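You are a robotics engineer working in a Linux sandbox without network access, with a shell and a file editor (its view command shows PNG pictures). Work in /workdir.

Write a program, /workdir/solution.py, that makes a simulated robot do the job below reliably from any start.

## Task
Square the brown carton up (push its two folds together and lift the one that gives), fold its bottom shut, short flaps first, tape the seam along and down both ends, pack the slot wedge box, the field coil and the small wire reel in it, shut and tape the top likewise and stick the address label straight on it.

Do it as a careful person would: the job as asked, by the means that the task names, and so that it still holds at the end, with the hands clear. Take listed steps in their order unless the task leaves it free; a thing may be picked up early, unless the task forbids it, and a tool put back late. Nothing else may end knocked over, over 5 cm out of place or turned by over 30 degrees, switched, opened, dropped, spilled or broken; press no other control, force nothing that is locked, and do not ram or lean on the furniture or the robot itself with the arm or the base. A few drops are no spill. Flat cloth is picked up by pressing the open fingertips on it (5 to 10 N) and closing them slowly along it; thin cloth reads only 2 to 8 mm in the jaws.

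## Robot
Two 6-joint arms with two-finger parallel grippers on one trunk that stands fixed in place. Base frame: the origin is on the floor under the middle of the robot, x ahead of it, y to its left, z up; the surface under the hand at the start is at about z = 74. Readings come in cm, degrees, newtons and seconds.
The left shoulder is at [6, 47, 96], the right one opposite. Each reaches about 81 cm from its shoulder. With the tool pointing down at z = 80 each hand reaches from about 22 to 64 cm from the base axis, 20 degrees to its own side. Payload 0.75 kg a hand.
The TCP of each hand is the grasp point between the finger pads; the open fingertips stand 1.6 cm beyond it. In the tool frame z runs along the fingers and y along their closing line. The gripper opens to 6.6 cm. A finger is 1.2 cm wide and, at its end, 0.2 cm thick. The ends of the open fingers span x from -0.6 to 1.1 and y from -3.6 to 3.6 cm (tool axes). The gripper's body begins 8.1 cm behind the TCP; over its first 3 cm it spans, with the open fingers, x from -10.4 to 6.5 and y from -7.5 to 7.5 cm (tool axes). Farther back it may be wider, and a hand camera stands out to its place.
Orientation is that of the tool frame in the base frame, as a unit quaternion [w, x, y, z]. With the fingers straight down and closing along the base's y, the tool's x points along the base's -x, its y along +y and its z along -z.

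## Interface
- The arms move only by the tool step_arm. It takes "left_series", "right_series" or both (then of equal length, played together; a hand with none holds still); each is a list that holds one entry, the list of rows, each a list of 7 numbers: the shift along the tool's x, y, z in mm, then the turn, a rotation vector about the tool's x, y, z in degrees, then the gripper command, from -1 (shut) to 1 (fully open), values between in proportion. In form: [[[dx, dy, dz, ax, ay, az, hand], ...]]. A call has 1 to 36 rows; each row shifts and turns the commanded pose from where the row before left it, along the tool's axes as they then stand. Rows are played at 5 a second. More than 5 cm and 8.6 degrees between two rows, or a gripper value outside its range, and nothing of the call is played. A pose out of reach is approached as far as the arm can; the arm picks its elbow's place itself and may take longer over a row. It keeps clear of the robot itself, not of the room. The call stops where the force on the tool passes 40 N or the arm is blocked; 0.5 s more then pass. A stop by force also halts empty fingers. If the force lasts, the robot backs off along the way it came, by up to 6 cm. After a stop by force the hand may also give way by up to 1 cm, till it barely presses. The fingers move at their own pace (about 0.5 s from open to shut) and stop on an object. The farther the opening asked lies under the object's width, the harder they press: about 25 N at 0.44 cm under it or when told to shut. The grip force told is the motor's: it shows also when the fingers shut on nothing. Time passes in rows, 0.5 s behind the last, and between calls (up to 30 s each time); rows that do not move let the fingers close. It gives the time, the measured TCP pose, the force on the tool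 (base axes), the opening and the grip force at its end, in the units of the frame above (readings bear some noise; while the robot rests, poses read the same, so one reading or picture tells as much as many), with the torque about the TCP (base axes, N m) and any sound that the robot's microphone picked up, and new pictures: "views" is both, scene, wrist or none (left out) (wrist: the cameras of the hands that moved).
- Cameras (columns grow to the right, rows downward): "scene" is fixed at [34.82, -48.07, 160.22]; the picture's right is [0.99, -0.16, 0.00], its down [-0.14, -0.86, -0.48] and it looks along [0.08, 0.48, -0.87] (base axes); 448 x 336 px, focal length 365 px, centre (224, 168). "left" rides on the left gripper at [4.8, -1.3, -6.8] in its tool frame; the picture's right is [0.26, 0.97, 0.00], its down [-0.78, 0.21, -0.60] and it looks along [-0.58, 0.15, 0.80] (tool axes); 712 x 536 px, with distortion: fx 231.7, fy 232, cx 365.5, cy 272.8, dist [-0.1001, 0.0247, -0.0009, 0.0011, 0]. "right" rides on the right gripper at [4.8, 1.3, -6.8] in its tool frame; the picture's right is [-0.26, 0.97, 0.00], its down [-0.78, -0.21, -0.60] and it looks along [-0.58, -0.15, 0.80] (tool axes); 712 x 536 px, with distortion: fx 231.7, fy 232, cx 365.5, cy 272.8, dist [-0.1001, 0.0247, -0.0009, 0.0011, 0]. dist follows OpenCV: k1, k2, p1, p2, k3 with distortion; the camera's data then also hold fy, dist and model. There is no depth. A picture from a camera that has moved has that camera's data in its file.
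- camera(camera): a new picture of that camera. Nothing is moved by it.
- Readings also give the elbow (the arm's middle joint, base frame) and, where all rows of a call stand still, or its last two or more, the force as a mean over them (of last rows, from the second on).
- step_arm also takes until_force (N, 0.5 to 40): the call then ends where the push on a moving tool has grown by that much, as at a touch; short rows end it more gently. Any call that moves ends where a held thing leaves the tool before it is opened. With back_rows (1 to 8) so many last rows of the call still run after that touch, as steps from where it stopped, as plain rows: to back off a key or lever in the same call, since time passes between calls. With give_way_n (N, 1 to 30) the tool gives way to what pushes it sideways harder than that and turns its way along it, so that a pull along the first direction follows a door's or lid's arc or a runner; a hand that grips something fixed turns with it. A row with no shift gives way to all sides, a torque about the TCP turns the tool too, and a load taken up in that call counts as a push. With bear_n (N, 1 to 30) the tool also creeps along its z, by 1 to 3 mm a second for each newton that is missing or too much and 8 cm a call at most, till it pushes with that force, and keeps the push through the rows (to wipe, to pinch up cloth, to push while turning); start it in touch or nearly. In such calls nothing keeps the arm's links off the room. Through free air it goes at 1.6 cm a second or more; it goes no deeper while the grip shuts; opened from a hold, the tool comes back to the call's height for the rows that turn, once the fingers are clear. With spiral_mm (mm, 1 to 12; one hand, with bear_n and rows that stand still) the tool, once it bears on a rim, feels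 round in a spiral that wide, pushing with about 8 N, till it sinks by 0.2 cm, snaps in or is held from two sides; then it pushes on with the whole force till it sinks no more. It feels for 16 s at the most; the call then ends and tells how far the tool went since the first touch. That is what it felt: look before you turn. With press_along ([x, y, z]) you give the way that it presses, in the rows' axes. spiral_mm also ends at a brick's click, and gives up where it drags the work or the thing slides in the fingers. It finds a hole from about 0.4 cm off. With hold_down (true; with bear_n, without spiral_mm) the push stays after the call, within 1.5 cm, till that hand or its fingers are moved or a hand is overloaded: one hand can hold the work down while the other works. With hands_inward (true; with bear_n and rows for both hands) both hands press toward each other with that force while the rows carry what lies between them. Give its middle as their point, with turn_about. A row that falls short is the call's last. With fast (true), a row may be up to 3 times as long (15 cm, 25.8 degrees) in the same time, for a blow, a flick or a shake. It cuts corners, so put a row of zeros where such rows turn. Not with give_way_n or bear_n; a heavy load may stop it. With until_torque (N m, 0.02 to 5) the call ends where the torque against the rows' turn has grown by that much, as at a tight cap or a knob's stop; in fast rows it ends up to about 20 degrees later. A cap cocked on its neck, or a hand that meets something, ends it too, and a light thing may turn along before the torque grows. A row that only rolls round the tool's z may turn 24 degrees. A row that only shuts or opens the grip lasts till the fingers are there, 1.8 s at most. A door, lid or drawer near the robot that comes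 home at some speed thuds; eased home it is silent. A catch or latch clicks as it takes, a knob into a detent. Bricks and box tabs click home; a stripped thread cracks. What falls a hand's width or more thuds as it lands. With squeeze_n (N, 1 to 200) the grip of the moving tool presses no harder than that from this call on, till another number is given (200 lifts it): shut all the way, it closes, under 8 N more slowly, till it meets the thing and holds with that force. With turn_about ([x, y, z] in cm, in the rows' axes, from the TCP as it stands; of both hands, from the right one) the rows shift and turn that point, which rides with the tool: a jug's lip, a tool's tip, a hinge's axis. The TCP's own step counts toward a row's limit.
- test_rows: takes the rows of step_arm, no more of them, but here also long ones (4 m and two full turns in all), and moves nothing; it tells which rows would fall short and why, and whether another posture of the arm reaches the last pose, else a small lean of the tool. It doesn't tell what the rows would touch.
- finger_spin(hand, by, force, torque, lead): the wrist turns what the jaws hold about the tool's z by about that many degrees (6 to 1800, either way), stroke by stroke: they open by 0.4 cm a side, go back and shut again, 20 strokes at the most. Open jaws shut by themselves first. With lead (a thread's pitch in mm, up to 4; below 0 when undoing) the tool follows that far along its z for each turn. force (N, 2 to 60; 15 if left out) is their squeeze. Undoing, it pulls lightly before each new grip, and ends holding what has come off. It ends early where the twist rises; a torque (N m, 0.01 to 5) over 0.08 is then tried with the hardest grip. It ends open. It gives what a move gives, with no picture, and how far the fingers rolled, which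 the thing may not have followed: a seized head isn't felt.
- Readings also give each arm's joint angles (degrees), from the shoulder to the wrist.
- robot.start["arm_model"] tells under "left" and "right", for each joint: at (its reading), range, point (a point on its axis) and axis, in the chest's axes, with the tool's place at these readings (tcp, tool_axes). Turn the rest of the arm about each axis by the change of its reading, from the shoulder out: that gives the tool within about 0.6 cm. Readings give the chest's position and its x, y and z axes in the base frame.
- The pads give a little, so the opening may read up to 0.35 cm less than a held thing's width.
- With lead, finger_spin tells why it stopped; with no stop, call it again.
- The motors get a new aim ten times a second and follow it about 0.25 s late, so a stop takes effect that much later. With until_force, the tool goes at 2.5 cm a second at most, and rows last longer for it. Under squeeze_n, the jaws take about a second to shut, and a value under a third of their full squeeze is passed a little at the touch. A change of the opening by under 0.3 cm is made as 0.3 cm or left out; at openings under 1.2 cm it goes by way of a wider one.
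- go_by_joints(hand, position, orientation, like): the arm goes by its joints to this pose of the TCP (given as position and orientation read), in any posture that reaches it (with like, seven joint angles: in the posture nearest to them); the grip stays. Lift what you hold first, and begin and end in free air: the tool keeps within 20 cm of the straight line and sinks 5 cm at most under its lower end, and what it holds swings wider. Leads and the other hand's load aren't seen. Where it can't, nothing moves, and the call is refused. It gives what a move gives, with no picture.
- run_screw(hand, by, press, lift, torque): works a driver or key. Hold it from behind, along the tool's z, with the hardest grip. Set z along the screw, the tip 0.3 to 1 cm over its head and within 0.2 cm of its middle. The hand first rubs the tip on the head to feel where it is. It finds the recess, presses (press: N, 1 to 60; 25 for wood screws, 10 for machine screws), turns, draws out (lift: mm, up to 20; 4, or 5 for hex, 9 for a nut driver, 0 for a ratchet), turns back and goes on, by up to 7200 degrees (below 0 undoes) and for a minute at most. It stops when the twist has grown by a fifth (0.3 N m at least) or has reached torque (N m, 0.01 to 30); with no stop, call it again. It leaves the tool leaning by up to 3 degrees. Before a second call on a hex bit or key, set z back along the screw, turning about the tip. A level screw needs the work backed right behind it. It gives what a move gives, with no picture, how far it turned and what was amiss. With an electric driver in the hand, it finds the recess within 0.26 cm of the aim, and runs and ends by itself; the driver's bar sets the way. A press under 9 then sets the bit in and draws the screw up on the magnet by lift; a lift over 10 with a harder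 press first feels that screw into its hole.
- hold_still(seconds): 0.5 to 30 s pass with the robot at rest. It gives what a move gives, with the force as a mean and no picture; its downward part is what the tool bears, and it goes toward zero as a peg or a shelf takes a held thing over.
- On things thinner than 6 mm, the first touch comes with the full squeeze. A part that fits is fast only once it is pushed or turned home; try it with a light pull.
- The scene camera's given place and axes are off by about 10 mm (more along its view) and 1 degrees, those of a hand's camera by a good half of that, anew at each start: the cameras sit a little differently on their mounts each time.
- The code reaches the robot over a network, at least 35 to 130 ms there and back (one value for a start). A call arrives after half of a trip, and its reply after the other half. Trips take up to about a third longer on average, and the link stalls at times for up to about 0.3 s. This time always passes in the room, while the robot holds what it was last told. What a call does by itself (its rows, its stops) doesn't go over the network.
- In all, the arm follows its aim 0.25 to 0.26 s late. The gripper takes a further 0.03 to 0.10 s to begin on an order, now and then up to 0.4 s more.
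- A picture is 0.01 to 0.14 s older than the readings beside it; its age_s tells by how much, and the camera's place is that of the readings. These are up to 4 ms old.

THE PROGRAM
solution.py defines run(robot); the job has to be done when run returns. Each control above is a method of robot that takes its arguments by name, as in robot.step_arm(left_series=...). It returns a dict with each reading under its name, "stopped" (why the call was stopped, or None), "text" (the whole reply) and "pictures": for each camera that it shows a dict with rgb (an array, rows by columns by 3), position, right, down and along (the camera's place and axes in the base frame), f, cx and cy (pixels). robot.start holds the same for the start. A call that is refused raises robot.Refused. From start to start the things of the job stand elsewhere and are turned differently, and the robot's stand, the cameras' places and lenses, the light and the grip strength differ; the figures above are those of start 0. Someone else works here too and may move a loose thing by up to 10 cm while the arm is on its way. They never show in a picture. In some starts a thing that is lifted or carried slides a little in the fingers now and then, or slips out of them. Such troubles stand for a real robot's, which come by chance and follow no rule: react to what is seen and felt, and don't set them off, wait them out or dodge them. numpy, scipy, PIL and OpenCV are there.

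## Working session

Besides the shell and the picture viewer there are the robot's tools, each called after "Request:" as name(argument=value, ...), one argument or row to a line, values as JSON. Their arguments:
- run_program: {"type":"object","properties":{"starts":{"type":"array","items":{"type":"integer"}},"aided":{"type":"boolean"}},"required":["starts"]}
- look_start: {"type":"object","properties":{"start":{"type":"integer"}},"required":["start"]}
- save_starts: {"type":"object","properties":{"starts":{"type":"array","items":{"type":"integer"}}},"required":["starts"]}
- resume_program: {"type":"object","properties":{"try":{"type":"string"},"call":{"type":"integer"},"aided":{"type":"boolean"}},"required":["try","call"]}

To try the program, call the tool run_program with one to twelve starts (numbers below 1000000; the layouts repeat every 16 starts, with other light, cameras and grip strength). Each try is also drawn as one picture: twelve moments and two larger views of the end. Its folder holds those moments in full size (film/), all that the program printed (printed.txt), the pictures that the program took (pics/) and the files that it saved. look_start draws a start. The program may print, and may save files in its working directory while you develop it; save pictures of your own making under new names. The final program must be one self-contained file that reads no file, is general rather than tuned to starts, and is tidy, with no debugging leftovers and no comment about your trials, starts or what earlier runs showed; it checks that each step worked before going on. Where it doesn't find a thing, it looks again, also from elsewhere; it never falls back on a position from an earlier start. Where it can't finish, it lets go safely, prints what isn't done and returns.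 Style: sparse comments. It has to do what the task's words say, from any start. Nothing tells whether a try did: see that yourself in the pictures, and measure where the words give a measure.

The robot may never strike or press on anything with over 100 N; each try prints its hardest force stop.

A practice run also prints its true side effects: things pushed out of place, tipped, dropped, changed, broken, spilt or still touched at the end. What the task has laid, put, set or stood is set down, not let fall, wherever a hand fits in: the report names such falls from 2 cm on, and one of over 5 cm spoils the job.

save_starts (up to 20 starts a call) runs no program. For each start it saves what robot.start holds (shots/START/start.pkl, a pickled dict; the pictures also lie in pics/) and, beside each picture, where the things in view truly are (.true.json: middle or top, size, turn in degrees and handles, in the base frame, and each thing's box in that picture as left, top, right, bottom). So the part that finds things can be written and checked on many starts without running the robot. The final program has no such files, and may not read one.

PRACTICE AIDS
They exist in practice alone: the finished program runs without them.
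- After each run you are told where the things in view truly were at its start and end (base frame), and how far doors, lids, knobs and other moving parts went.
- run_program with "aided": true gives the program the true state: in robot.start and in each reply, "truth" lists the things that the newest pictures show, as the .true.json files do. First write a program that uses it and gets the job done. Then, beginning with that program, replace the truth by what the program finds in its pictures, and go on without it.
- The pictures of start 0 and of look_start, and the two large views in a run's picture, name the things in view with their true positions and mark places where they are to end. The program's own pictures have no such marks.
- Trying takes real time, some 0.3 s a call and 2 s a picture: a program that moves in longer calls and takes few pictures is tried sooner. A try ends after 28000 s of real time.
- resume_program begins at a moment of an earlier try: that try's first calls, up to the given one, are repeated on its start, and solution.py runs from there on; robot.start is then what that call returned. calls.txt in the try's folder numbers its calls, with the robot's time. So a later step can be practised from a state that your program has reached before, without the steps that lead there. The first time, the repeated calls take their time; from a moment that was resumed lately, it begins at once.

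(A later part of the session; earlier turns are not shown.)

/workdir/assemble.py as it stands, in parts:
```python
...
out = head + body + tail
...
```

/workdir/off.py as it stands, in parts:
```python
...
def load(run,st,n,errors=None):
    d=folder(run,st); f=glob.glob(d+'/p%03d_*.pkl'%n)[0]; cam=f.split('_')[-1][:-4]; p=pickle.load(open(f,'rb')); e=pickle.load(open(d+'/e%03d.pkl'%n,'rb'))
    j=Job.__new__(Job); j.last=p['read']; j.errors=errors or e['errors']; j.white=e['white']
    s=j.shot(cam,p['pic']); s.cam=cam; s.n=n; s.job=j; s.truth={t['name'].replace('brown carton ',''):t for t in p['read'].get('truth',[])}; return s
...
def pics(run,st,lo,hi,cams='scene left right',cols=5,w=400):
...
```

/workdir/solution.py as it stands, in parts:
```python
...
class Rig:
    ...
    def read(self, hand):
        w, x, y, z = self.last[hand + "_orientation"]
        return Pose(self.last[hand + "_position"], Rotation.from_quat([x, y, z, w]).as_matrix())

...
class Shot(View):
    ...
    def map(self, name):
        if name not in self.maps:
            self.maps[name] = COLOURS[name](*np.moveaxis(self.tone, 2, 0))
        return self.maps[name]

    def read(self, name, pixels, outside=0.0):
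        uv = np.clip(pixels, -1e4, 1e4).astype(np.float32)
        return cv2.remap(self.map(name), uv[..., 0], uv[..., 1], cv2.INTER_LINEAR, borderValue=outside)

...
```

View /workdir/tmp/tapes.png

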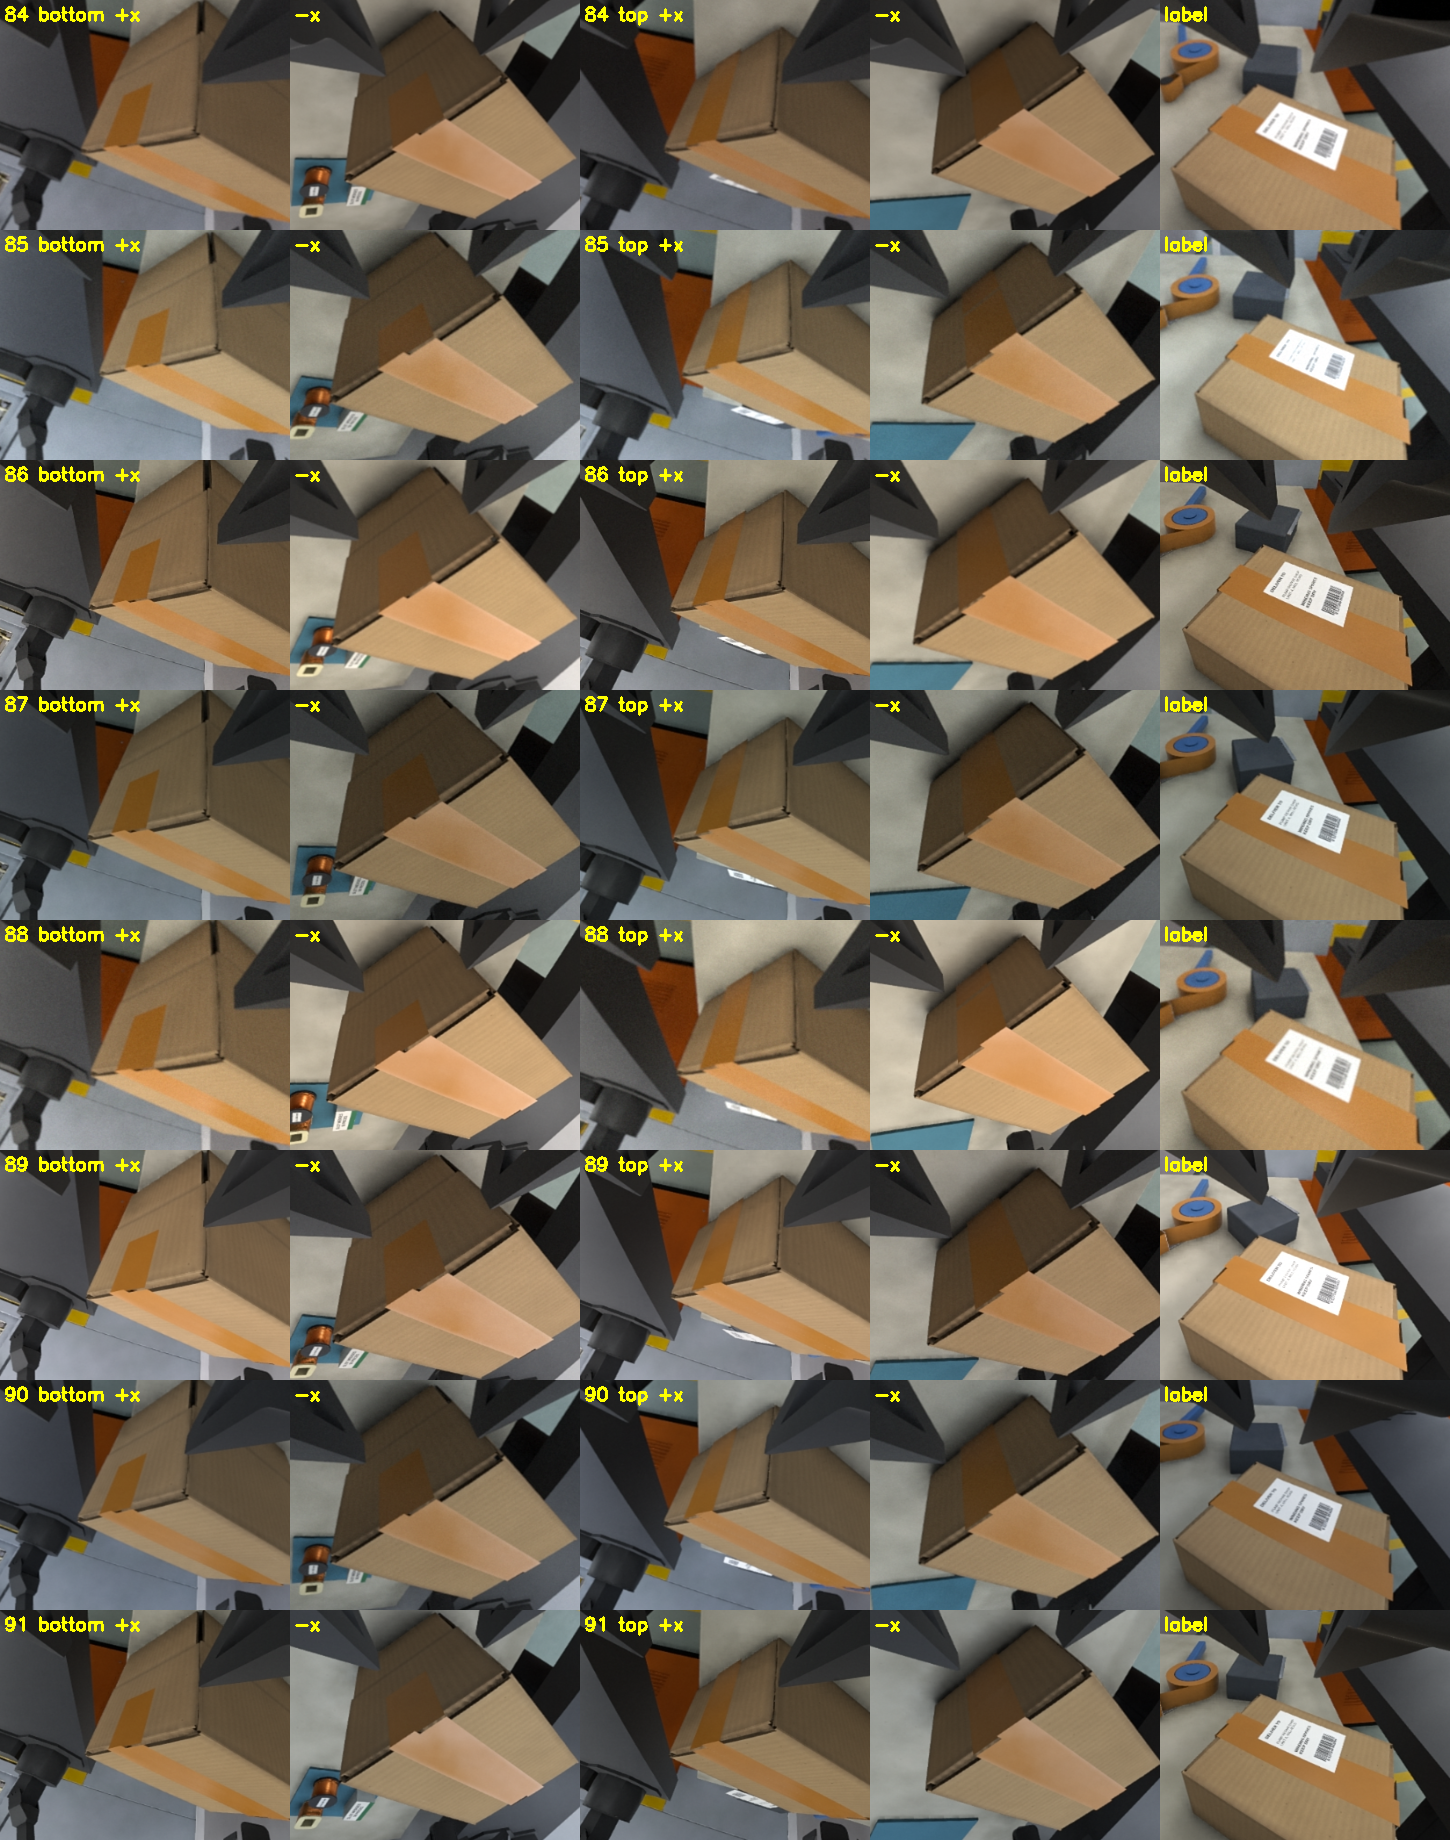

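```bash
cd /workdir && cat > insides.py <<'EOF'
import cv2,glob,sys,json,os,numpy as np
run=sys.argv[1]; ims=[]
for d in sorted(glob.glob('runs/%s_start*'%run),key=lambda d:int(d.split('start')[-1])):
    st=int(d.split('start')[-1]); found=[]
    for f in sorted(glob.glob(d+'/pics/*_left.json')):
        p=np.array(json.load(open(f))['position']); n=int(os.path.basename(f)[:3])
        if n>200 and np.hypot(p[0]-32.6,p[1]-1.1)<3.5 and abs(p[2]-104.4)<2.5 and os.path.exists(d+'/pics/%03d_right.png'%(n+1)): found.append(n)
    print(st,found)
    if not found: ims.append(np.zeros((300,400,3),np.uint8)); continue
    im=cv2.imread(d+'/pics/%03d_left.png'%found[-1])[::-1,::-1]; im=cv2.resize(np.ascontiguousarray(im[250:490,200:520]),(400,300)); cv2.putText(im,str(st),(4,20),0,.7,(0,255,255),2); ims.append(im)
while len(ims)%4: ims.append(0*ims[0])
cv2.imwrite('tmp/in.png',np.vstack([np.hstack(ims[i:i+4]) for i in range(0,len(ims),4)]))
EOF
python3 insides.py 094; sed -n '255,345p' runs/094_start88/calls.txt | awk '{printf "%s:%s:%s ", $1,$2,substr($4,1,4)}'; echo; awk 'NF>4' runs/094_start88/calls.txt | head
```

```text
80 [275]
81 [265, 275, 287]
82 [261]
83 [279, 289, 301]
84 [270, 279, 289]
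85 [262, 273, 282]
86 [266]
87 [265]
88 [266, 275, 284]
89 [265, 274]
90 [237, 276, 286]
91 [268]
255:387.3:step 256:389.1:step 257:390.8:step 258:393.8:step 259:393.8:came 260:393.9:came 261:394.0:came 262:399.2:step 263:399.3:came 264:399.3:came 265:399.4:came 266:400.9:step 267:403.8:step 268:404.8:step 269:406.3:step 270:407.9:step 271:408.9:step 272:410.6:step 273:413.7:step 274:413.8:came 275:413.8:came 276:413.9:came 277:415.4:step 278:418.1:step 279:420.6:step 280:420.7:came 281:420.8:came 282:420.8:came 283:426.4:step 284:426.4:came 285:426.5:came 286:428.1:step 287:428.2:came 288:428.2:came 289:430.0:step 290:431.3:step 291:433.5:step 292:435.0:step 293:440.4:step 294:443.1:step 295:448.5:step 296:448.6:came 297:448.6:came 298:448.7:came 299:451.1:step 300:451.9:step 301:453.4:step 302:454.8:step 303:456.7:step 304:457.7:step 305:459.6:step 306:462.8:step 307:468.2:step 308:473.4:step 309:474.3:step 310:476.1:step 311:477.4:step 312:479.2:step 313:480.3:step 314:481.4:step 315:482.4:step 316:485.8:step 317:487.7:step 318:492.1:step 319:493.9:step 320:496.8:step 321:502.2:step 322:503.5:step 323:504.3:step 324:506.6:step 325:508.0:step 326:509.3:step 327:509.4:came 328:509.4:came 329:510.9:step 330:513.8:step 331:513.9:came 332:513.9:came 333:514.0:came 334:515.9:step 335:518.9:step 336:518.9:came 337:519.0:came 338:520.6:step 339:521.4:step 340:521.4:came 341:521.5:came 342:523.3:step 343:524.6:step 344:526.5:step 345:528.3:step 
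```

View /workdir/tmp/in.png

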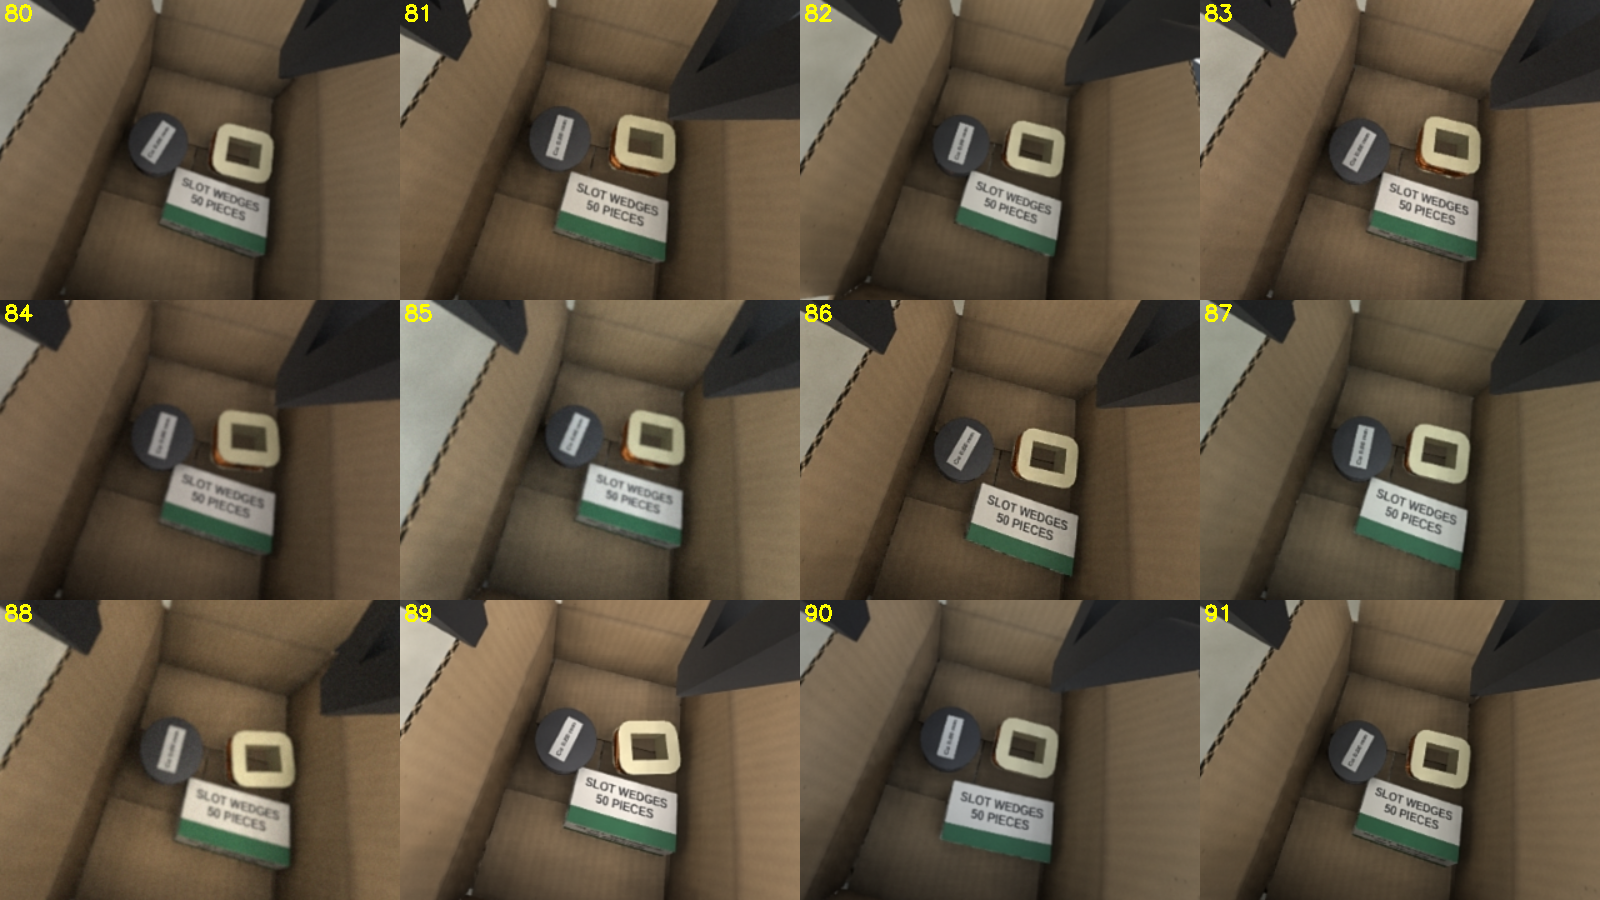

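```bash
cd /workdir && python3 - <<'EOF'
from off import *
pics(94,88,318,414,cols=5,w=380)
EOF
python3 - <<'EOF'
for st in (88,87,91):
    L=[l.split() for l in open('/workdir/runs/094_start%d/calls.txt'%st) if l[0].isdigit()]
    t=0; out=[]
    for l in L:
        out.append('c' if l[3]=='camera' else '%.1f'%(float(l[1])-t)); t=float(l[1])
    print(st,' '.join(out[-(140 if st==88 else 90):]))
EOF
```

```text
88 c c 1.8 1.3 2.2 1.5 5.4 2.7 5.4 c c c 2.4 0.8 1.5 1.4 1.9 1.0 1.9 3.2 5.4 5.2 0.9 1.8 1.3 1.8 1.1 1.1 1.0 3.4 1.9 4.4 1.8 2.9 5.4 1.3 0.8 2.3 1.4 1.3 c c 1.5 2.9 c c c 1.9 3.0 c c 1.6 0.8 c c 1.8 1.3 1.9 1.8 5.4 2.7 5.4 c c c 2.5 0.7 1.7 1.3 2.0 0.9 2.0 2.9 5.2 5.2 0.9 1.8 1.3 1.8 1.1 1.6 1.7 1.6 1.7 4.6 1.8 3.0 5.3 1.4 0.7 2.6 1.3 1.6 c c 1.4 3.0 c c c 1.8 5.4 c c 5.7 c c 1.3 0.8 1.3 2.6 3.3 1.0 7.5 3.2 c c 0.8 0.8 2.1 5.4 1.3 1.6 1.9 1.8 1.1 4.0 2.1 3.0 2.0 0.8 1.5 1.4 1.5 1.6 1.0 5.4 c c 4.0
87 1.5 c c 1.8 1.6 2.0 1.8 5.4 2.8 5.4 c c c 2.6 0.7 1.6 1.4 2.0 1.0 1.2 1.2 1.2 2.0 2.8 5.5 5.4 1.0 1.8 1.6 1.8 0.9 1.6 2.0 1.6 2.1 4.6 1.8 3.0 5.4 1.4 0.8 2.6 1.4 1.4 c c 1.5 3.0 c c c 1.8 5.6 c c 5.6 c c 1.4 0.9 1.4 2.6 3.9 1.0 7.6 3.4 c c 0.9 2.1 5.4 1.4 1.6 1.9 2.0 1.2 3.8 2.2 3.0 2.3 0.8 1.5 1.4 1.5 1.6 1.0 5.5 c c 4.7
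91 5.7 c c 1.4 c c 1.8 1.3 2.0 1.8 5.3 2.8 5.5 c c c 2.2 0.8 1.5 1.4 2.0 0.9 2.0 3.0 5.4 5.3 1.0 2.0 1.4 1.7 1.0 1.6 1.7 1.6 2.0 4.5 1.8 2.9 5.4 1.4 2.4 1.3 1.4 c c 1.5 2.9 c c c 1.9 5.3 c c 5.5 c c 1.4 1.4 2.7 3.8 1.0 7.6 3.0 c c 0.9 2.1 5.4 1.4 1.7 1.8 0.8 0.7 1.8 1.2 3.7 2.2 3.0 2.2 0.8 1.4 1.3 1.6 1.5 1.0 5.4 c c 4.1
```

View /workdir/tmp/a.png

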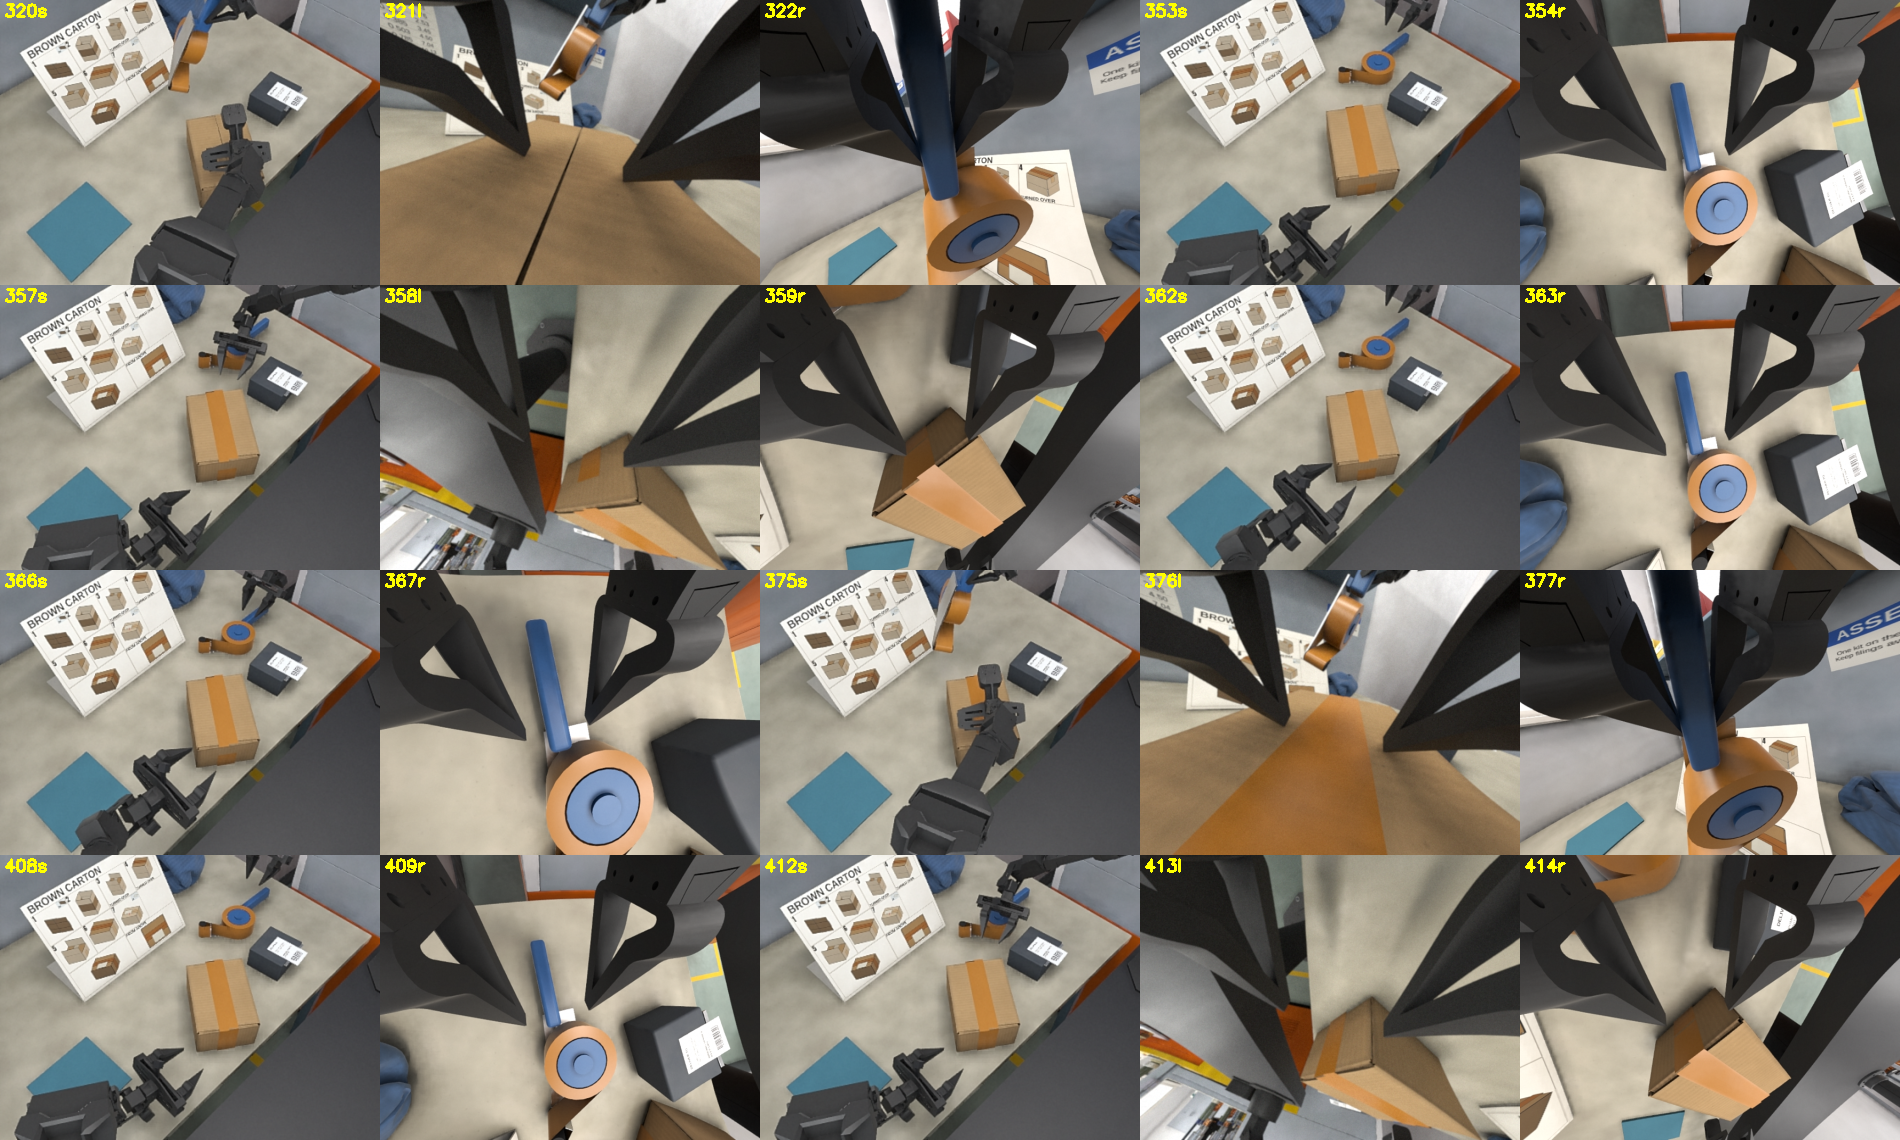

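```bash
cd /workdir && python3 - <<'EOF'
import ast,re
src=open('solution.py').read(); t=ast.parse(src)
names=[n.name for n in ast.walk(t) if isinstance(n,(ast.FunctionDef,ast.ClassDef))]
for n in t.body:
    if isinstance(n,ast.Assign):
        for x in ast.walk(n.targets[0]):
            if isinstance(x,ast.Name): names.append(x.id)
print('unused:',[n for n in set(names) if len(re.findall(r'\b'+n+r'\b',src))<2])
print('long lines',sum(len(l)>140 for l in src.splitlines()), 'max',max(map(len,src.splitlines())))
EOF
sed -n 1,430p solution.py
```

```text
unused: ['__sub__', 'on_level', 'run', '__matmul__', '__add__']
long lines 0 max 140
"""Squares a flat carton up, shuts and tapes its bottom, packs it, shuts and tapes its top and labels it.

Lengths are in cm, angles in degrees and forces in N; poses are in the base frame.
"""
import re
from copy import copy
from itertools import product

import cv2
import numpy as np
from scipy.linalg import block_diag
from scipy.spatial.transform import Rotation

HANDS = ("left", "right")
X, Y, Z = np.eye(3)
DOWN = np.diag([-1.0, 1.0, -1.0])


class Failed(Exception):
    pass


# ---------------------------------------------------------------- geometry

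def vec(*a):
    return np.array(a, float)


def cos(degrees):
    return np.cos(np.radians(degrees))


def sin(degrees):
    return np.sin(np.radians(degrees))


def unit(v):
    v = np.asarray(v, float)
    return v / np.linalg.norm(v)


def rot(axis, degrees):
    return Rotation.from_rotvec(unit(axis) * degrees, degrees=True).as_matrix()


def rotvec(R):
    return Rotation.from_matrix(R).as_rotvec(degrees=True)


def from_rotvec(v):
    return Rotation.from_rotvec(v, degrees=True).as_matrix()


def heading(v):
    return np.degrees(np.arctan2(v[1], v[0]))


def wrap(a, period=360.0):
    return (a + period / 2) % period - period / 2


def tool(z, y):
    """Tool axes with the fingers along z, closing as nearly as possible along y."""
    z = unit(z)
    y = unit(y - z * np.dot(y, z))
    return np.column_stack([np.cross(y, z), y, z])


class Pose:
    """A place and axes; for a hand also the force it is to push with there."""

    def __init__(self, p=(0, 0, 0), R=np.eye(3), push=(0, 0, 0)):
        self.p, self.R, self.push = np.array(p, float), np.array(R, float), np.array(push, float)

    def pushing(self, force):
        return Pose(self.p, self.R, force)

    def __matmul__(self, o):
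        if isinstance(o, Pose):
            return Pose(self.p + self.R @ o.p, self.R @ o.R)
        return self.p + np.asarray(o, float) @ self.R.T

    def __add__(self, shift):
        return Pose(self.p + shift, self.R, self.push)

    def __sub__(self, shift):
        return Pose(self.p - shift, self.R, self.push)

    def inv(self):
        return Pose(-self.R.T @ self.p, self.R.T)

    def back(self, cm):
        return self + self.R[:, 2] * -cm

    def turned(self, axis, degrees, about=None):
        about = self.p if about is None else about
        Q = rot(axis, degrees)
        return Pose(about + Q @ (self.p - about), Q @ self.R, self.push)

    def toward(self, o, t):
        return Pose(self.p + t * (o.p - self.p), self.R @ from_rotvec(t * rotvec(self.R.T @ o.R)),
                    self.push + t * (o.push - self.push))

    def gap(self, o):
        return np.linalg.norm(o.p - self.p), np.linalg.norm(rotvec(self.R.T @ o.R))


def slipped(pose, slip, pivot):
    Q = from_rotvec(slip[3:])
    return Pose(pivot + slip[:3] + Q @ (pose.p - pivot), Q @ pose.R, pose.push)


# ---------------------------------------------------------------- arms

UPPER, UPPER_BEND, FORE, HAND_LEN = 30.59, 11.2, 30.0, 20.0
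LIMITS = np.array([[-175, 175], [-104, 70], [2, 178], [-175, 175], [-105, 126], [-175, 175]], float)


def side(hand):
    return 1 if hand == "left" else -1


def shoulder(hand):
    return vec(6, 47 * side(hand), 96)


def joints_for(hand, pose, near=None):
    """Joint angles that reach the pose: those next to `near`, else with the wrist bent the usual way."""
    s = -side(hand)
    w = pose.p - HAND_LEN * pose.R[:, 2] - shoulder(hand)
    d = np.linalg.norm(w)
    if d > UPPER + FORE - 0.05:
        return None
    az = heading(w)
    slope = np.degrees(np.arctan2(np.hypot(w[0], w[1]), w[2]))
    a = np.degrees(np.arccos(np.clip((UPPER ** 2 + d * d - FORE ** 2) / (2 * UPPER * d), -1, 1)))
    b = np.degrees(np.arccos(np.clip((FORE ** 2 + d * d - UPPER ** 2) / (2 * FORE * d), -1, 1)))
    q2 = slope - a - UPPER_BEND
    M = (rot(Z, az) @ rot(Y, slope + b)).T @ pose.R
    bend = np.degrees(np.arccos(np.clip(M[2, 2], -1, 1)))
    r1, r2 = heading(M[:, 2]), np.degrees(np.arctan2(M[2, 1], -M[2, 0]))
    both = [vec(s * az, q2, slope + b - q2, wrap(s * r1 + k), m * bend, wrap(s * r2 + k))
            for k, m in ((0, 1), (180, -1))]
    if near is None:
        return both[0]
    for q in both:
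        q[[3, 5]] = near[[3, 5]] + wrap(q[[3, 5]] - near[[3, 5]])
    return min(both, key=lambda q: np.abs(q - near)[3:].sum())


def arm_frames(hand, q):
    """Tool pose, and each joint's axis and a point on it."""
    s = -side(hand)
    R1 = rot(Z, s * q[0])
    elbow = shoulder(hand) + UPPER * (R1 @ rot(Y, q[1] + UPPER_BEND))[:, 2]
    R3 = R1 @ rot(Y, q[1] + q[2])
    wrist = elbow + FORE * R3[:, 2]
    R5 = R3 @ rot(Z, s * q[3]) @ rot(Y, q[4])
    axes = np.array([s * Z, R1[:, 1], R1[:, 1], s * R3[:, 2], R5[:, 1], s * R5[:, 2]])
    points = np.array([shoulder(hand), shoulder(hand), elbow, wrist, wrist, wrist])
    return Pose(wrist + HAND_LEN * R5[:, 2], R5 @ rot(Z, s * q[5])), axes, points


def joint_room(q):
    return -99.0 if q is None else float(np.minimum(q - LIMITS[:, 0], LIMITS[:, 1] - q).min())


def within_reach(hand, pose, point):
    """The pose, leaned toward the shoulder about that point of the tool where the arm is too short for it."""
    pivot = pose @ point
    axis = np.cross(pose.back(HAND_LEN).p - pivot, shoulder(hand) - pivot)
    for degrees in np.arange(0, 30, 0.5):
        leaned = pose.turned(axis, degrees, pivot)
        if np.linalg.norm(leaned.back(HAND_LEN).p - shoulder(hand)) < 59.8 and joints_for(hand, leaned)[1] < 68.5:
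            return leaned
    return pose


def swing(hand, q0, goal):
    """Poses from the joints q0 to the goal: the TCP goes straight while the wrist joints turn evenly."""
    q1 = joints_for(hand, goal)
    if joint_room(q1) < 0:
        raise Failed(f"the {hand} hand cannot reach {np.round(goal.p)}")
    p0, way = arm_frames(hand, q0)[0].p, []
    for t in np.linspace(0, 1, 13)[1:-1]:
        q = q0 + t * (q1 - q0)
        for _ in range(6):
            pose, axes, points = arm_frames(hand, q)
            J = np.radians(np.cross(axes[:3], pose.p - points[:3]).T)
            q[:3] += np.linalg.solve(J.T @ J + 0.003 * np.eye(3), J.T @ (p0 + t * (goal.p - p0) - pose.p))
            q[2] = max(q[2], 22)
        way.append(arm_frames(hand, q)[0])
    return way + [goal]


def grip_for(width):
    return float(np.clip(width / 3.3 - 1, -1, 1))


TIP = vec(0.3, 0, 1.6)
STICTION = vec(0.17, 0.62, 0.45, 0.17, 0.15, 0.13)
SAG = vec(0, 0.020, 0.023, 0.04, 0.035, 0.03)
GIVE = vec(0.787, 0.2, 0.2, 0.743, 0.35, 1.5) / 100


def command_for(hand, q, drift, push=(0, 0, 0), load=None):
    """The pose to ask for so that the soft joints, moving the ways in `drift`, come to rest at q."""
    pose, axes, points = arm_frames(hand, q)
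    lever = np.einsum("ij,ij->i", axes, np.cross(pose @ vec(-1.5, 0, -11) - points, -Z))
    torque = np.einsum("ij,ij->i", axes, np.cross(pose @ (TIP if load is None else load[2]) - points, push))
    if load is not None:
        torque += np.einsum("ij,ij->i", axes, np.cross(pose @ load[1] - points, load[0] * Z))
    return arm_frames(hand, q + STICTION * drift - SAG * lever + GIVE * torque)[0]


def turning(axes, arms):
    """What turns about the axes do to a point at the end of the arms."""
    return np.vstack([np.radians(np.cross(axes, arms)).T, axes.T])


class Errors:
    """What the readings hide: the scene camera's place and, per arm, its joints' zeros, its seat and its camera."""
    AT = {"left": 6, "right": 24}

    def __init__(self):
        arm = [0.7, 0.7, 0.7, 4, 2, 4] + [0.5, 0.5, 0.4, 0.6, 0.6, 0.8] + [0.5] * 6
        self.mean, self.spread = np.zeros(42), np.diag(vec(0.7, 0.7, 1, 0.7, 0.7, 0.7, *arm, *arm) ** 2)

    def on_tool(self, hand, q):
        pose, axes, points = arm_frames(hand, q)
        effect = np.zeros((6, 42))
        effect[:, self.AT[hand]:][:, :12] = np.hstack([turning(axes, pose.p - points), np.eye(6, 3),
                                                       turning(np.eye(3), pose.p - shoulder(hand))])
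        return effect

    def on_camera(self, hand, pose, eye):
        effect = np.zeros((6, 42))
        effect[:, self.AT[hand] + 12:][:, :6] = np.hstack([np.eye(6, 3) @ pose.R, turning(pose.R.T, pose.p - eye)])
        return effect


class Rig:
    """Turns true poses into rows, making up for the readings' errors and the joints' sag and friction."""

    def __init__(self, robot):
        self.robot, self.last, self.errors = robot, robot.start, Errors()
        self.grip, self.heard = {h: 1.0 for h in HANDS}, []
        self.drift = {h: np.zeros(6) for h in HANDS}
        self.load = {h: None for h in HANDS}
        self.wanted = {h: self.read(h) for h in HANDS}
        self.asked = {h: command_for(h, self.joints(h), 0) for h in HANDS}

    def read(self, hand):
        w, x, y, z = self.last[hand + "_orientation"]
        return Pose(self.last[hand + "_position"], Rotation.from_quat([x, y, z, w]).as_matrix())

    def joints(self, hand):
        return np.delete(np.array(self.last[hand + "_joint angles"], float), 2)

    def width(self, hand):
        return self.last[hand + "_gripper_width"]

    def truly(self, hand, pose):
        return slipped(pose, self.errors.on_tool(hand, self.joints(hand)) @ self.errors.mean, pose.p)

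    def at(self, hand):
        return self.truly(hand, self.read(hand))

    def aim(self, hand):
        return self.truly(hand, self.wanted[hand])

    def touching(self, hand):
        """Where the hand has come to rest on something; further moves and pushes count from there."""
        self.wanted[hand] = self.read(hand).pushing(self.wanted[hand].push)
        return self.at(hand)

    def reachable(self, hand, pose):
        return within_reach(hand, pose, 0 * Z if self.load[hand] is None else self.load[hand][2])

    def as_read(self, hand, pose, near=None):
        """The reading at which the hand is truly at the pose, and its joints."""
        q = joints_for(hand, self.reachable(hand, pose), near)
        for _ in range(2):
            if q is None:
                raise Failed(f"the {hand} hand cannot reach {np.round(pose.p)}")
            read = self.reachable(hand, slipped(pose, -self.errors.on_tool(hand, q) @ self.errors.mean, pose.p))
            q = joints_for(hand, read, q)
        return read, q

    def call(self, name, **kw):
        self.last = getattr(self.robot, name)(**kw)
        self.heard += re.findall("rip|snap", "".join(re.findall("heard:.*", self.last["text"])))
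        return self.last

    def move(self, **kw):
        """Play waypoints (left=..., right=...): each a Pose, a grip value or (Pose, grip)."""
        ways = {}
        for h in [h for h in HANDS if h in kw]:
            items, ways[h] = kw.pop(h), []
            pose, grip, q = self.wanted[h], self.grip[h], self.joints(h)
            for item in items if isinstance(items, list) else [items]:
                for part in item if isinstance(item, tuple) else (item,):
                    if isinstance(part, Pose):
                        pose, q = self.as_read(h, part, q)
                    else:
                        grip = part
                ways[h].append((pose, grip))
        return self.follow(ways, **kw)

    def follow(self, ways, speed=12.0, spin=32.0, rest=0, **kw):
        now = {h: (self.wanted[h], self.grip[h]) for h in ways}
        steps = {h: [] for h in ways}
        for i in range(max(map(len, ways.values()))):
            goal, n = {h: w[min(i, len(w) - 1)] for h, w in ways.items()}, 1
            for h in ways:
                cm, deg = now[h][0].gap(goal[h][0])
                newtons = np.linalg.norm(goal[h][0].push - now[h][0].push)
                n = max(n, int(np.ceil(max(cm * 5 / speed, deg * 5 / spin, newtons / 5) - 1e-6)))
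            for h in ways:
                steps[h] += [(now[h][0].toward(goal[h][0], (k + 1) / n), goal[h][1]) for k in range(n)]
            now = goal
        rows = {h: self.compensate(h, steps[h] + [now[h]] * rest) for h in ways}
        total = len(next(iter(rows.values())))
        size = int(np.ceil(total / np.ceil(total / 36)))
        return all(self.play({h: r[i:i + size] for h, r in rows.items()}, **kw) for i in range(0, total, size))

    def wanted_joints(self, hand):
        q = joints_for(hand, self.wanted[hand], self.joints(hand))
        return self.joints(hand) if q is None else q

    def compensate(self, hand, steps):
        q, drift, asked, out = self.wanted_joints(hand), self.drift[hand], self.asked[hand], []
        for pose, grip in steps:
            pose = self.reachable(hand, pose)
            new = joints_for(hand, pose, q)
            if joint_room(new) < 0:
                raise Failed(f"the {hand} hand cannot reach {np.round(pose.p)}")
            drift = np.clip(drift + (new - q) / 0.12, -1, 1)
            q, want = new, command_for(hand, new, drift, pose.push, self.load[hand])
            cm, deg = asked.gap(want)
            asked = asked.toward(want, 1 / max(1, cm / 4.95, deg / 8.5))
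            out.append((asked, grip, pose, drift))
        return out

    def play(self, rows, **kw):
        for h, chunk in rows.items():
            poses = [self.asked[h]] + [row[0] for row in chunk]
            shifts = [a.inv() @ b for a, b in zip(poses, poses[1:])]
            kw[h + "_series"] = [[[float(v) for v in (*(10 * d.p), *rotvec(d.R), row[1])]
                                  for d, row in zip(shifts, chunk)]]
        reply = self.call("step_arm", views="none", **kw)
        cut = bool(reply["stopped"]) or "commanded pose" in reply["text"] or "out of reach" in reply["text"]
        for h, chunk in rows.items():
            self.asked[h], self.grip[h], self.wanted[h], self.drift[h] = chunk[-1]
        if cut:
            self.learn(*rows, gain=1)
        return not cut

    def learn(self, *hands, gain=0.8):
        """In free air: take what is left of the error into the idea of the commanded pose."""
        for h in hands:
            q = joints_for(h, self.read(h), self.joints(h))
            q = self.joints(h) if q is None else q
            self.asked[h] = self.asked[h].toward(command_for(h, q, self.drift[h], load=self.load[h]), gain)
            self.wanted[h] = self.read(h)

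    def settle(self, hands, tol):
        goals = {h: self.wanted[h] for h in hands}
        self.learn(*hands)
        for _ in range(3 if tol else 0):
            off = {h: [(g, self.grip[h])] for h, g in goals.items()
                   if self.read(h).gap(g)[0] > tol or self.read(h).gap(g)[1] > 5 * tol}
            if not off:
                break
            self.follow(off)
            self.learn(*off)

    def go(self, tol=None, **kw):
        """A move through free air; with tol, repeated until the readings are that near the goal."""
        done = self.move(**kw)
        self.settle([h for h in HANDS if h in kw], tol)
        return done

    def travel(self, grip=None, tol=None, speed=20, **goals):
        """A free move that may turn the hands far."""
        ways = {h: [(pose, self.grip[h] if grip is None else grip)
                    for pose in swing(h, self.wanted_joints(h), self.as_read(h, goal)[0])] for h, goal in goals.items()}
        done = self.follow(ways, speed=speed, spin=38)
        self.settle(list(goals), tol)
        return done


# ---------------------------------------------------------------- cameras

class View:
    """One picture with its lens and place."""

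    def __init__(self, pic):
        self.rgb = np.asarray(pic["rgb"])
        U, _, V = np.linalg.svd(np.column_stack([pic["right"], pic["down"], pic["along"]]))
        self.pose = Pose(pic["position"], U @ V)
        self.K = np.array([[pic["f"], 0, pic["cx"]], [0, pic.get("fy", pic["f"]), pic["cy"]], [0, 0, 1.0]])
        self.dist = np.array(pic.get("dist", np.zeros(5)), float)

    def project(self, points):
        c = self.pose.inv() @ points
        depth = np.maximum(c[..., 2], 1e-3)
        x, y = c[..., 0] / depth, c[..., 1] / depth
        k1, k2, p1, p2, k3 = self.dist
        r = np.minimum(x * x + y * y, 9.0)
        s = 1 + r * (k1 + r * (k2 + r * k3))
        xd = x * s + 2 * p1 * x * y + p2 * (r + 2 * x * x)
        yd = y * s + p1 * (r + 2 * y * y) + 2 * p2 * x * y
        return np.stack([self.K[0, 2] + self.K[0, 0] * xd, self.K[1, 2] + self.K[1, 1] * yd], -1)

    def rays(self, pixels):
        pixels = np.asarray(pixels, float)
        xy = cv2.undistortPointsIter(pixels.reshape(-1, 1, 2), self.K, self.dist, None, None,
                                     (cv2.TERM_CRITERIA_COUNT, 25, 0)).reshape(-1, 2)
        d = np.column_stack([xy, np.ones(len(xy))]) @ self.pose.R.T
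        return (d / np.linalg.norm(d, axis=1, keepdims=True)).reshape(pixels.shape[:-1] + (3,))

    def on_level(self, pixels, z):
        d = self.rays(pixels)
        return self.pose.p + d * ((z - self.pose.p[2]) / d[..., 2:])

    def sample(self, points, image=None):
        uv = np.clip(self.project(points), -1e4, 1e4).astype(np.float32)
        return cv2.remap(self.rgb if image is None else image, uv[..., 0], uv[..., 1], cv2.INTER_LINEAR)
```

```bash
cd /workdir && python3 - <<'EOF'
import cv2,numpy as np
F={81:[265,275,287],83:[279,289,301],84:[270,279,289],85:[262,273,282],88:[266,275,284],90:[237,276,286]}
ims=[]
for st,ns in F.items():
    for n in ns:
        im=cv2.imread('runs/094_start%d/pics/%03d_left.png'%(st,n))[::-1,::-1]; im=cv2.resize(np.ascontiguousarray(im[280:480,250:500]),(300,240)); cv2.putText(im,'%d/%d'%(st,n),(4,20),0,.6,(0,255,255),2); ims.append(im)
cv2.imwrite('tmp/a.png',np.vstack([np.hstack(ims[i:i+6]) for i in range(0,18,6)]))
EOF
sed -n 430,835p solution.py | grep -nE '"""|#|^def |^class |    def ' | cut -c1-175
```

```text
3:# ---------------------------------------------------------------- seeing
8:def ramp(v, lo, hi):
12:def tones(rgb):
13:    """Per pixel: warmth (red over blue), greenness and lightness, all logarithmic."""
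18:def table_tone(view, tone, usual):
19:    """The table's tone in a view; once that camera's usual one is known, only its lightness is taken anew."""
50:class Shot(View):
51:    """A view whose colours are taken against the table's and whose place a fit may correct."""
53:    def __init__(self, pic, white, effect, play, pivot=None):
62:    def correct(self, slip):
65:    def map(self, name):
70:    def read(self, name, pixels, outside=0.0):
74:    def tape_sign(self, top, place):
75:        """How much warmer in tone the middle of the seam is at that place than the card on both sides."""
88:class Outline:
89:    """Points along the border that some faces of one colour have in a view."""
91:    def __init__(self, shot, faces, step):
118:    def points(self, faces, t=None):
122:    def match(self, shot, colour, reach, hidden):
123:        """Pixels from each point to the colour's edge, whether one was found, and whether it could be seen."""
138:def search(shots, model, values, radius, turns, cell):
139:    """The place (values[:3]: x, y, turn) within radius where the model's outline fits the views best."""
158:def align(shot, model, values):
159:    """Shift a view whose place is still doubtful so that the model lies on what it shows."""
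166:def refine(shots, model, values, expected, doubt, slips, spread, reach):
167:    """Fit the model's values and the views' slips to the edges, both drawn toward what is expected of them."""
206:class Fit:
207:    """A model laid on some shots. Kept, it also teaches the calibration."""
209:    def __init__(self, errors, shots, model, values, doubt, expected=None, reach=2.0):
222:    def keep(self):
229:# ---------------------------------------------------------------- shapes
234:def placed(values, z=0.0):
238:def cuboid(lo, hi):
243:def tube(skew, upper, lower):
244:    """Faces of the carton about its middle: x along it, z through it. Flaps (+x, +y, -x, -y): degrees inward."""
259:def fingers(pose, width):
268:def flat_carton(v):
269:    """Its x runs from the right fold to the left one."""
275:def lying_carton(v, lower=0):
276:    """Values: the middle and turn of the wall it lies on, and the skew. The end toward the robot is open."""
281:def standing_carton(v, lower=0):
282:    """Values: x, y, turn, skew and the four upper flaps."""
287:def disc(x, y, z, radius):
292:def drum(x, y, low, high, radius):
297:def plate(x0, x1, y0, y1, z):
301:def posed(frame, *parts):
305:def board(v):
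309:def feeder(v):
310:    """About the middle of its label, x from the label's free end toward the feeder's back."""
315:def gun_at(frame):
316:    """Its x runs toward the nose, its z along the roll's axle."""
322:def lying_gun(v):
326:def wedge_box(v, floor):
327:    """The last value tells whether it stands on its narrow side."""
333:def coil(v, floor):
338:def reel(v, floor):
343:def label_at(frame):
347:# ---------------------------------------------------------------- looking
349:class Eyes(Rig):
350:    def __init__(self, robot):
354:    def shot(self, camera, pic=None):
367:    def shots(self, *cameras):
370:    def learn_mount(self, hand, shot):
371:        """Where the open fingers show tells how the camera sits on the hand."""
379:    def match(self, shots, model, guesses, doubt, radius, turns, cell, lead=0):
380:        """The fit from the best of the guesses; the first one has a lead over the others."""
392:    def best_fit(self, shots, model, starts, *how):
401:    def find(self, shots, *how):
402:        """The model's values as the shots show them, or None."""
```

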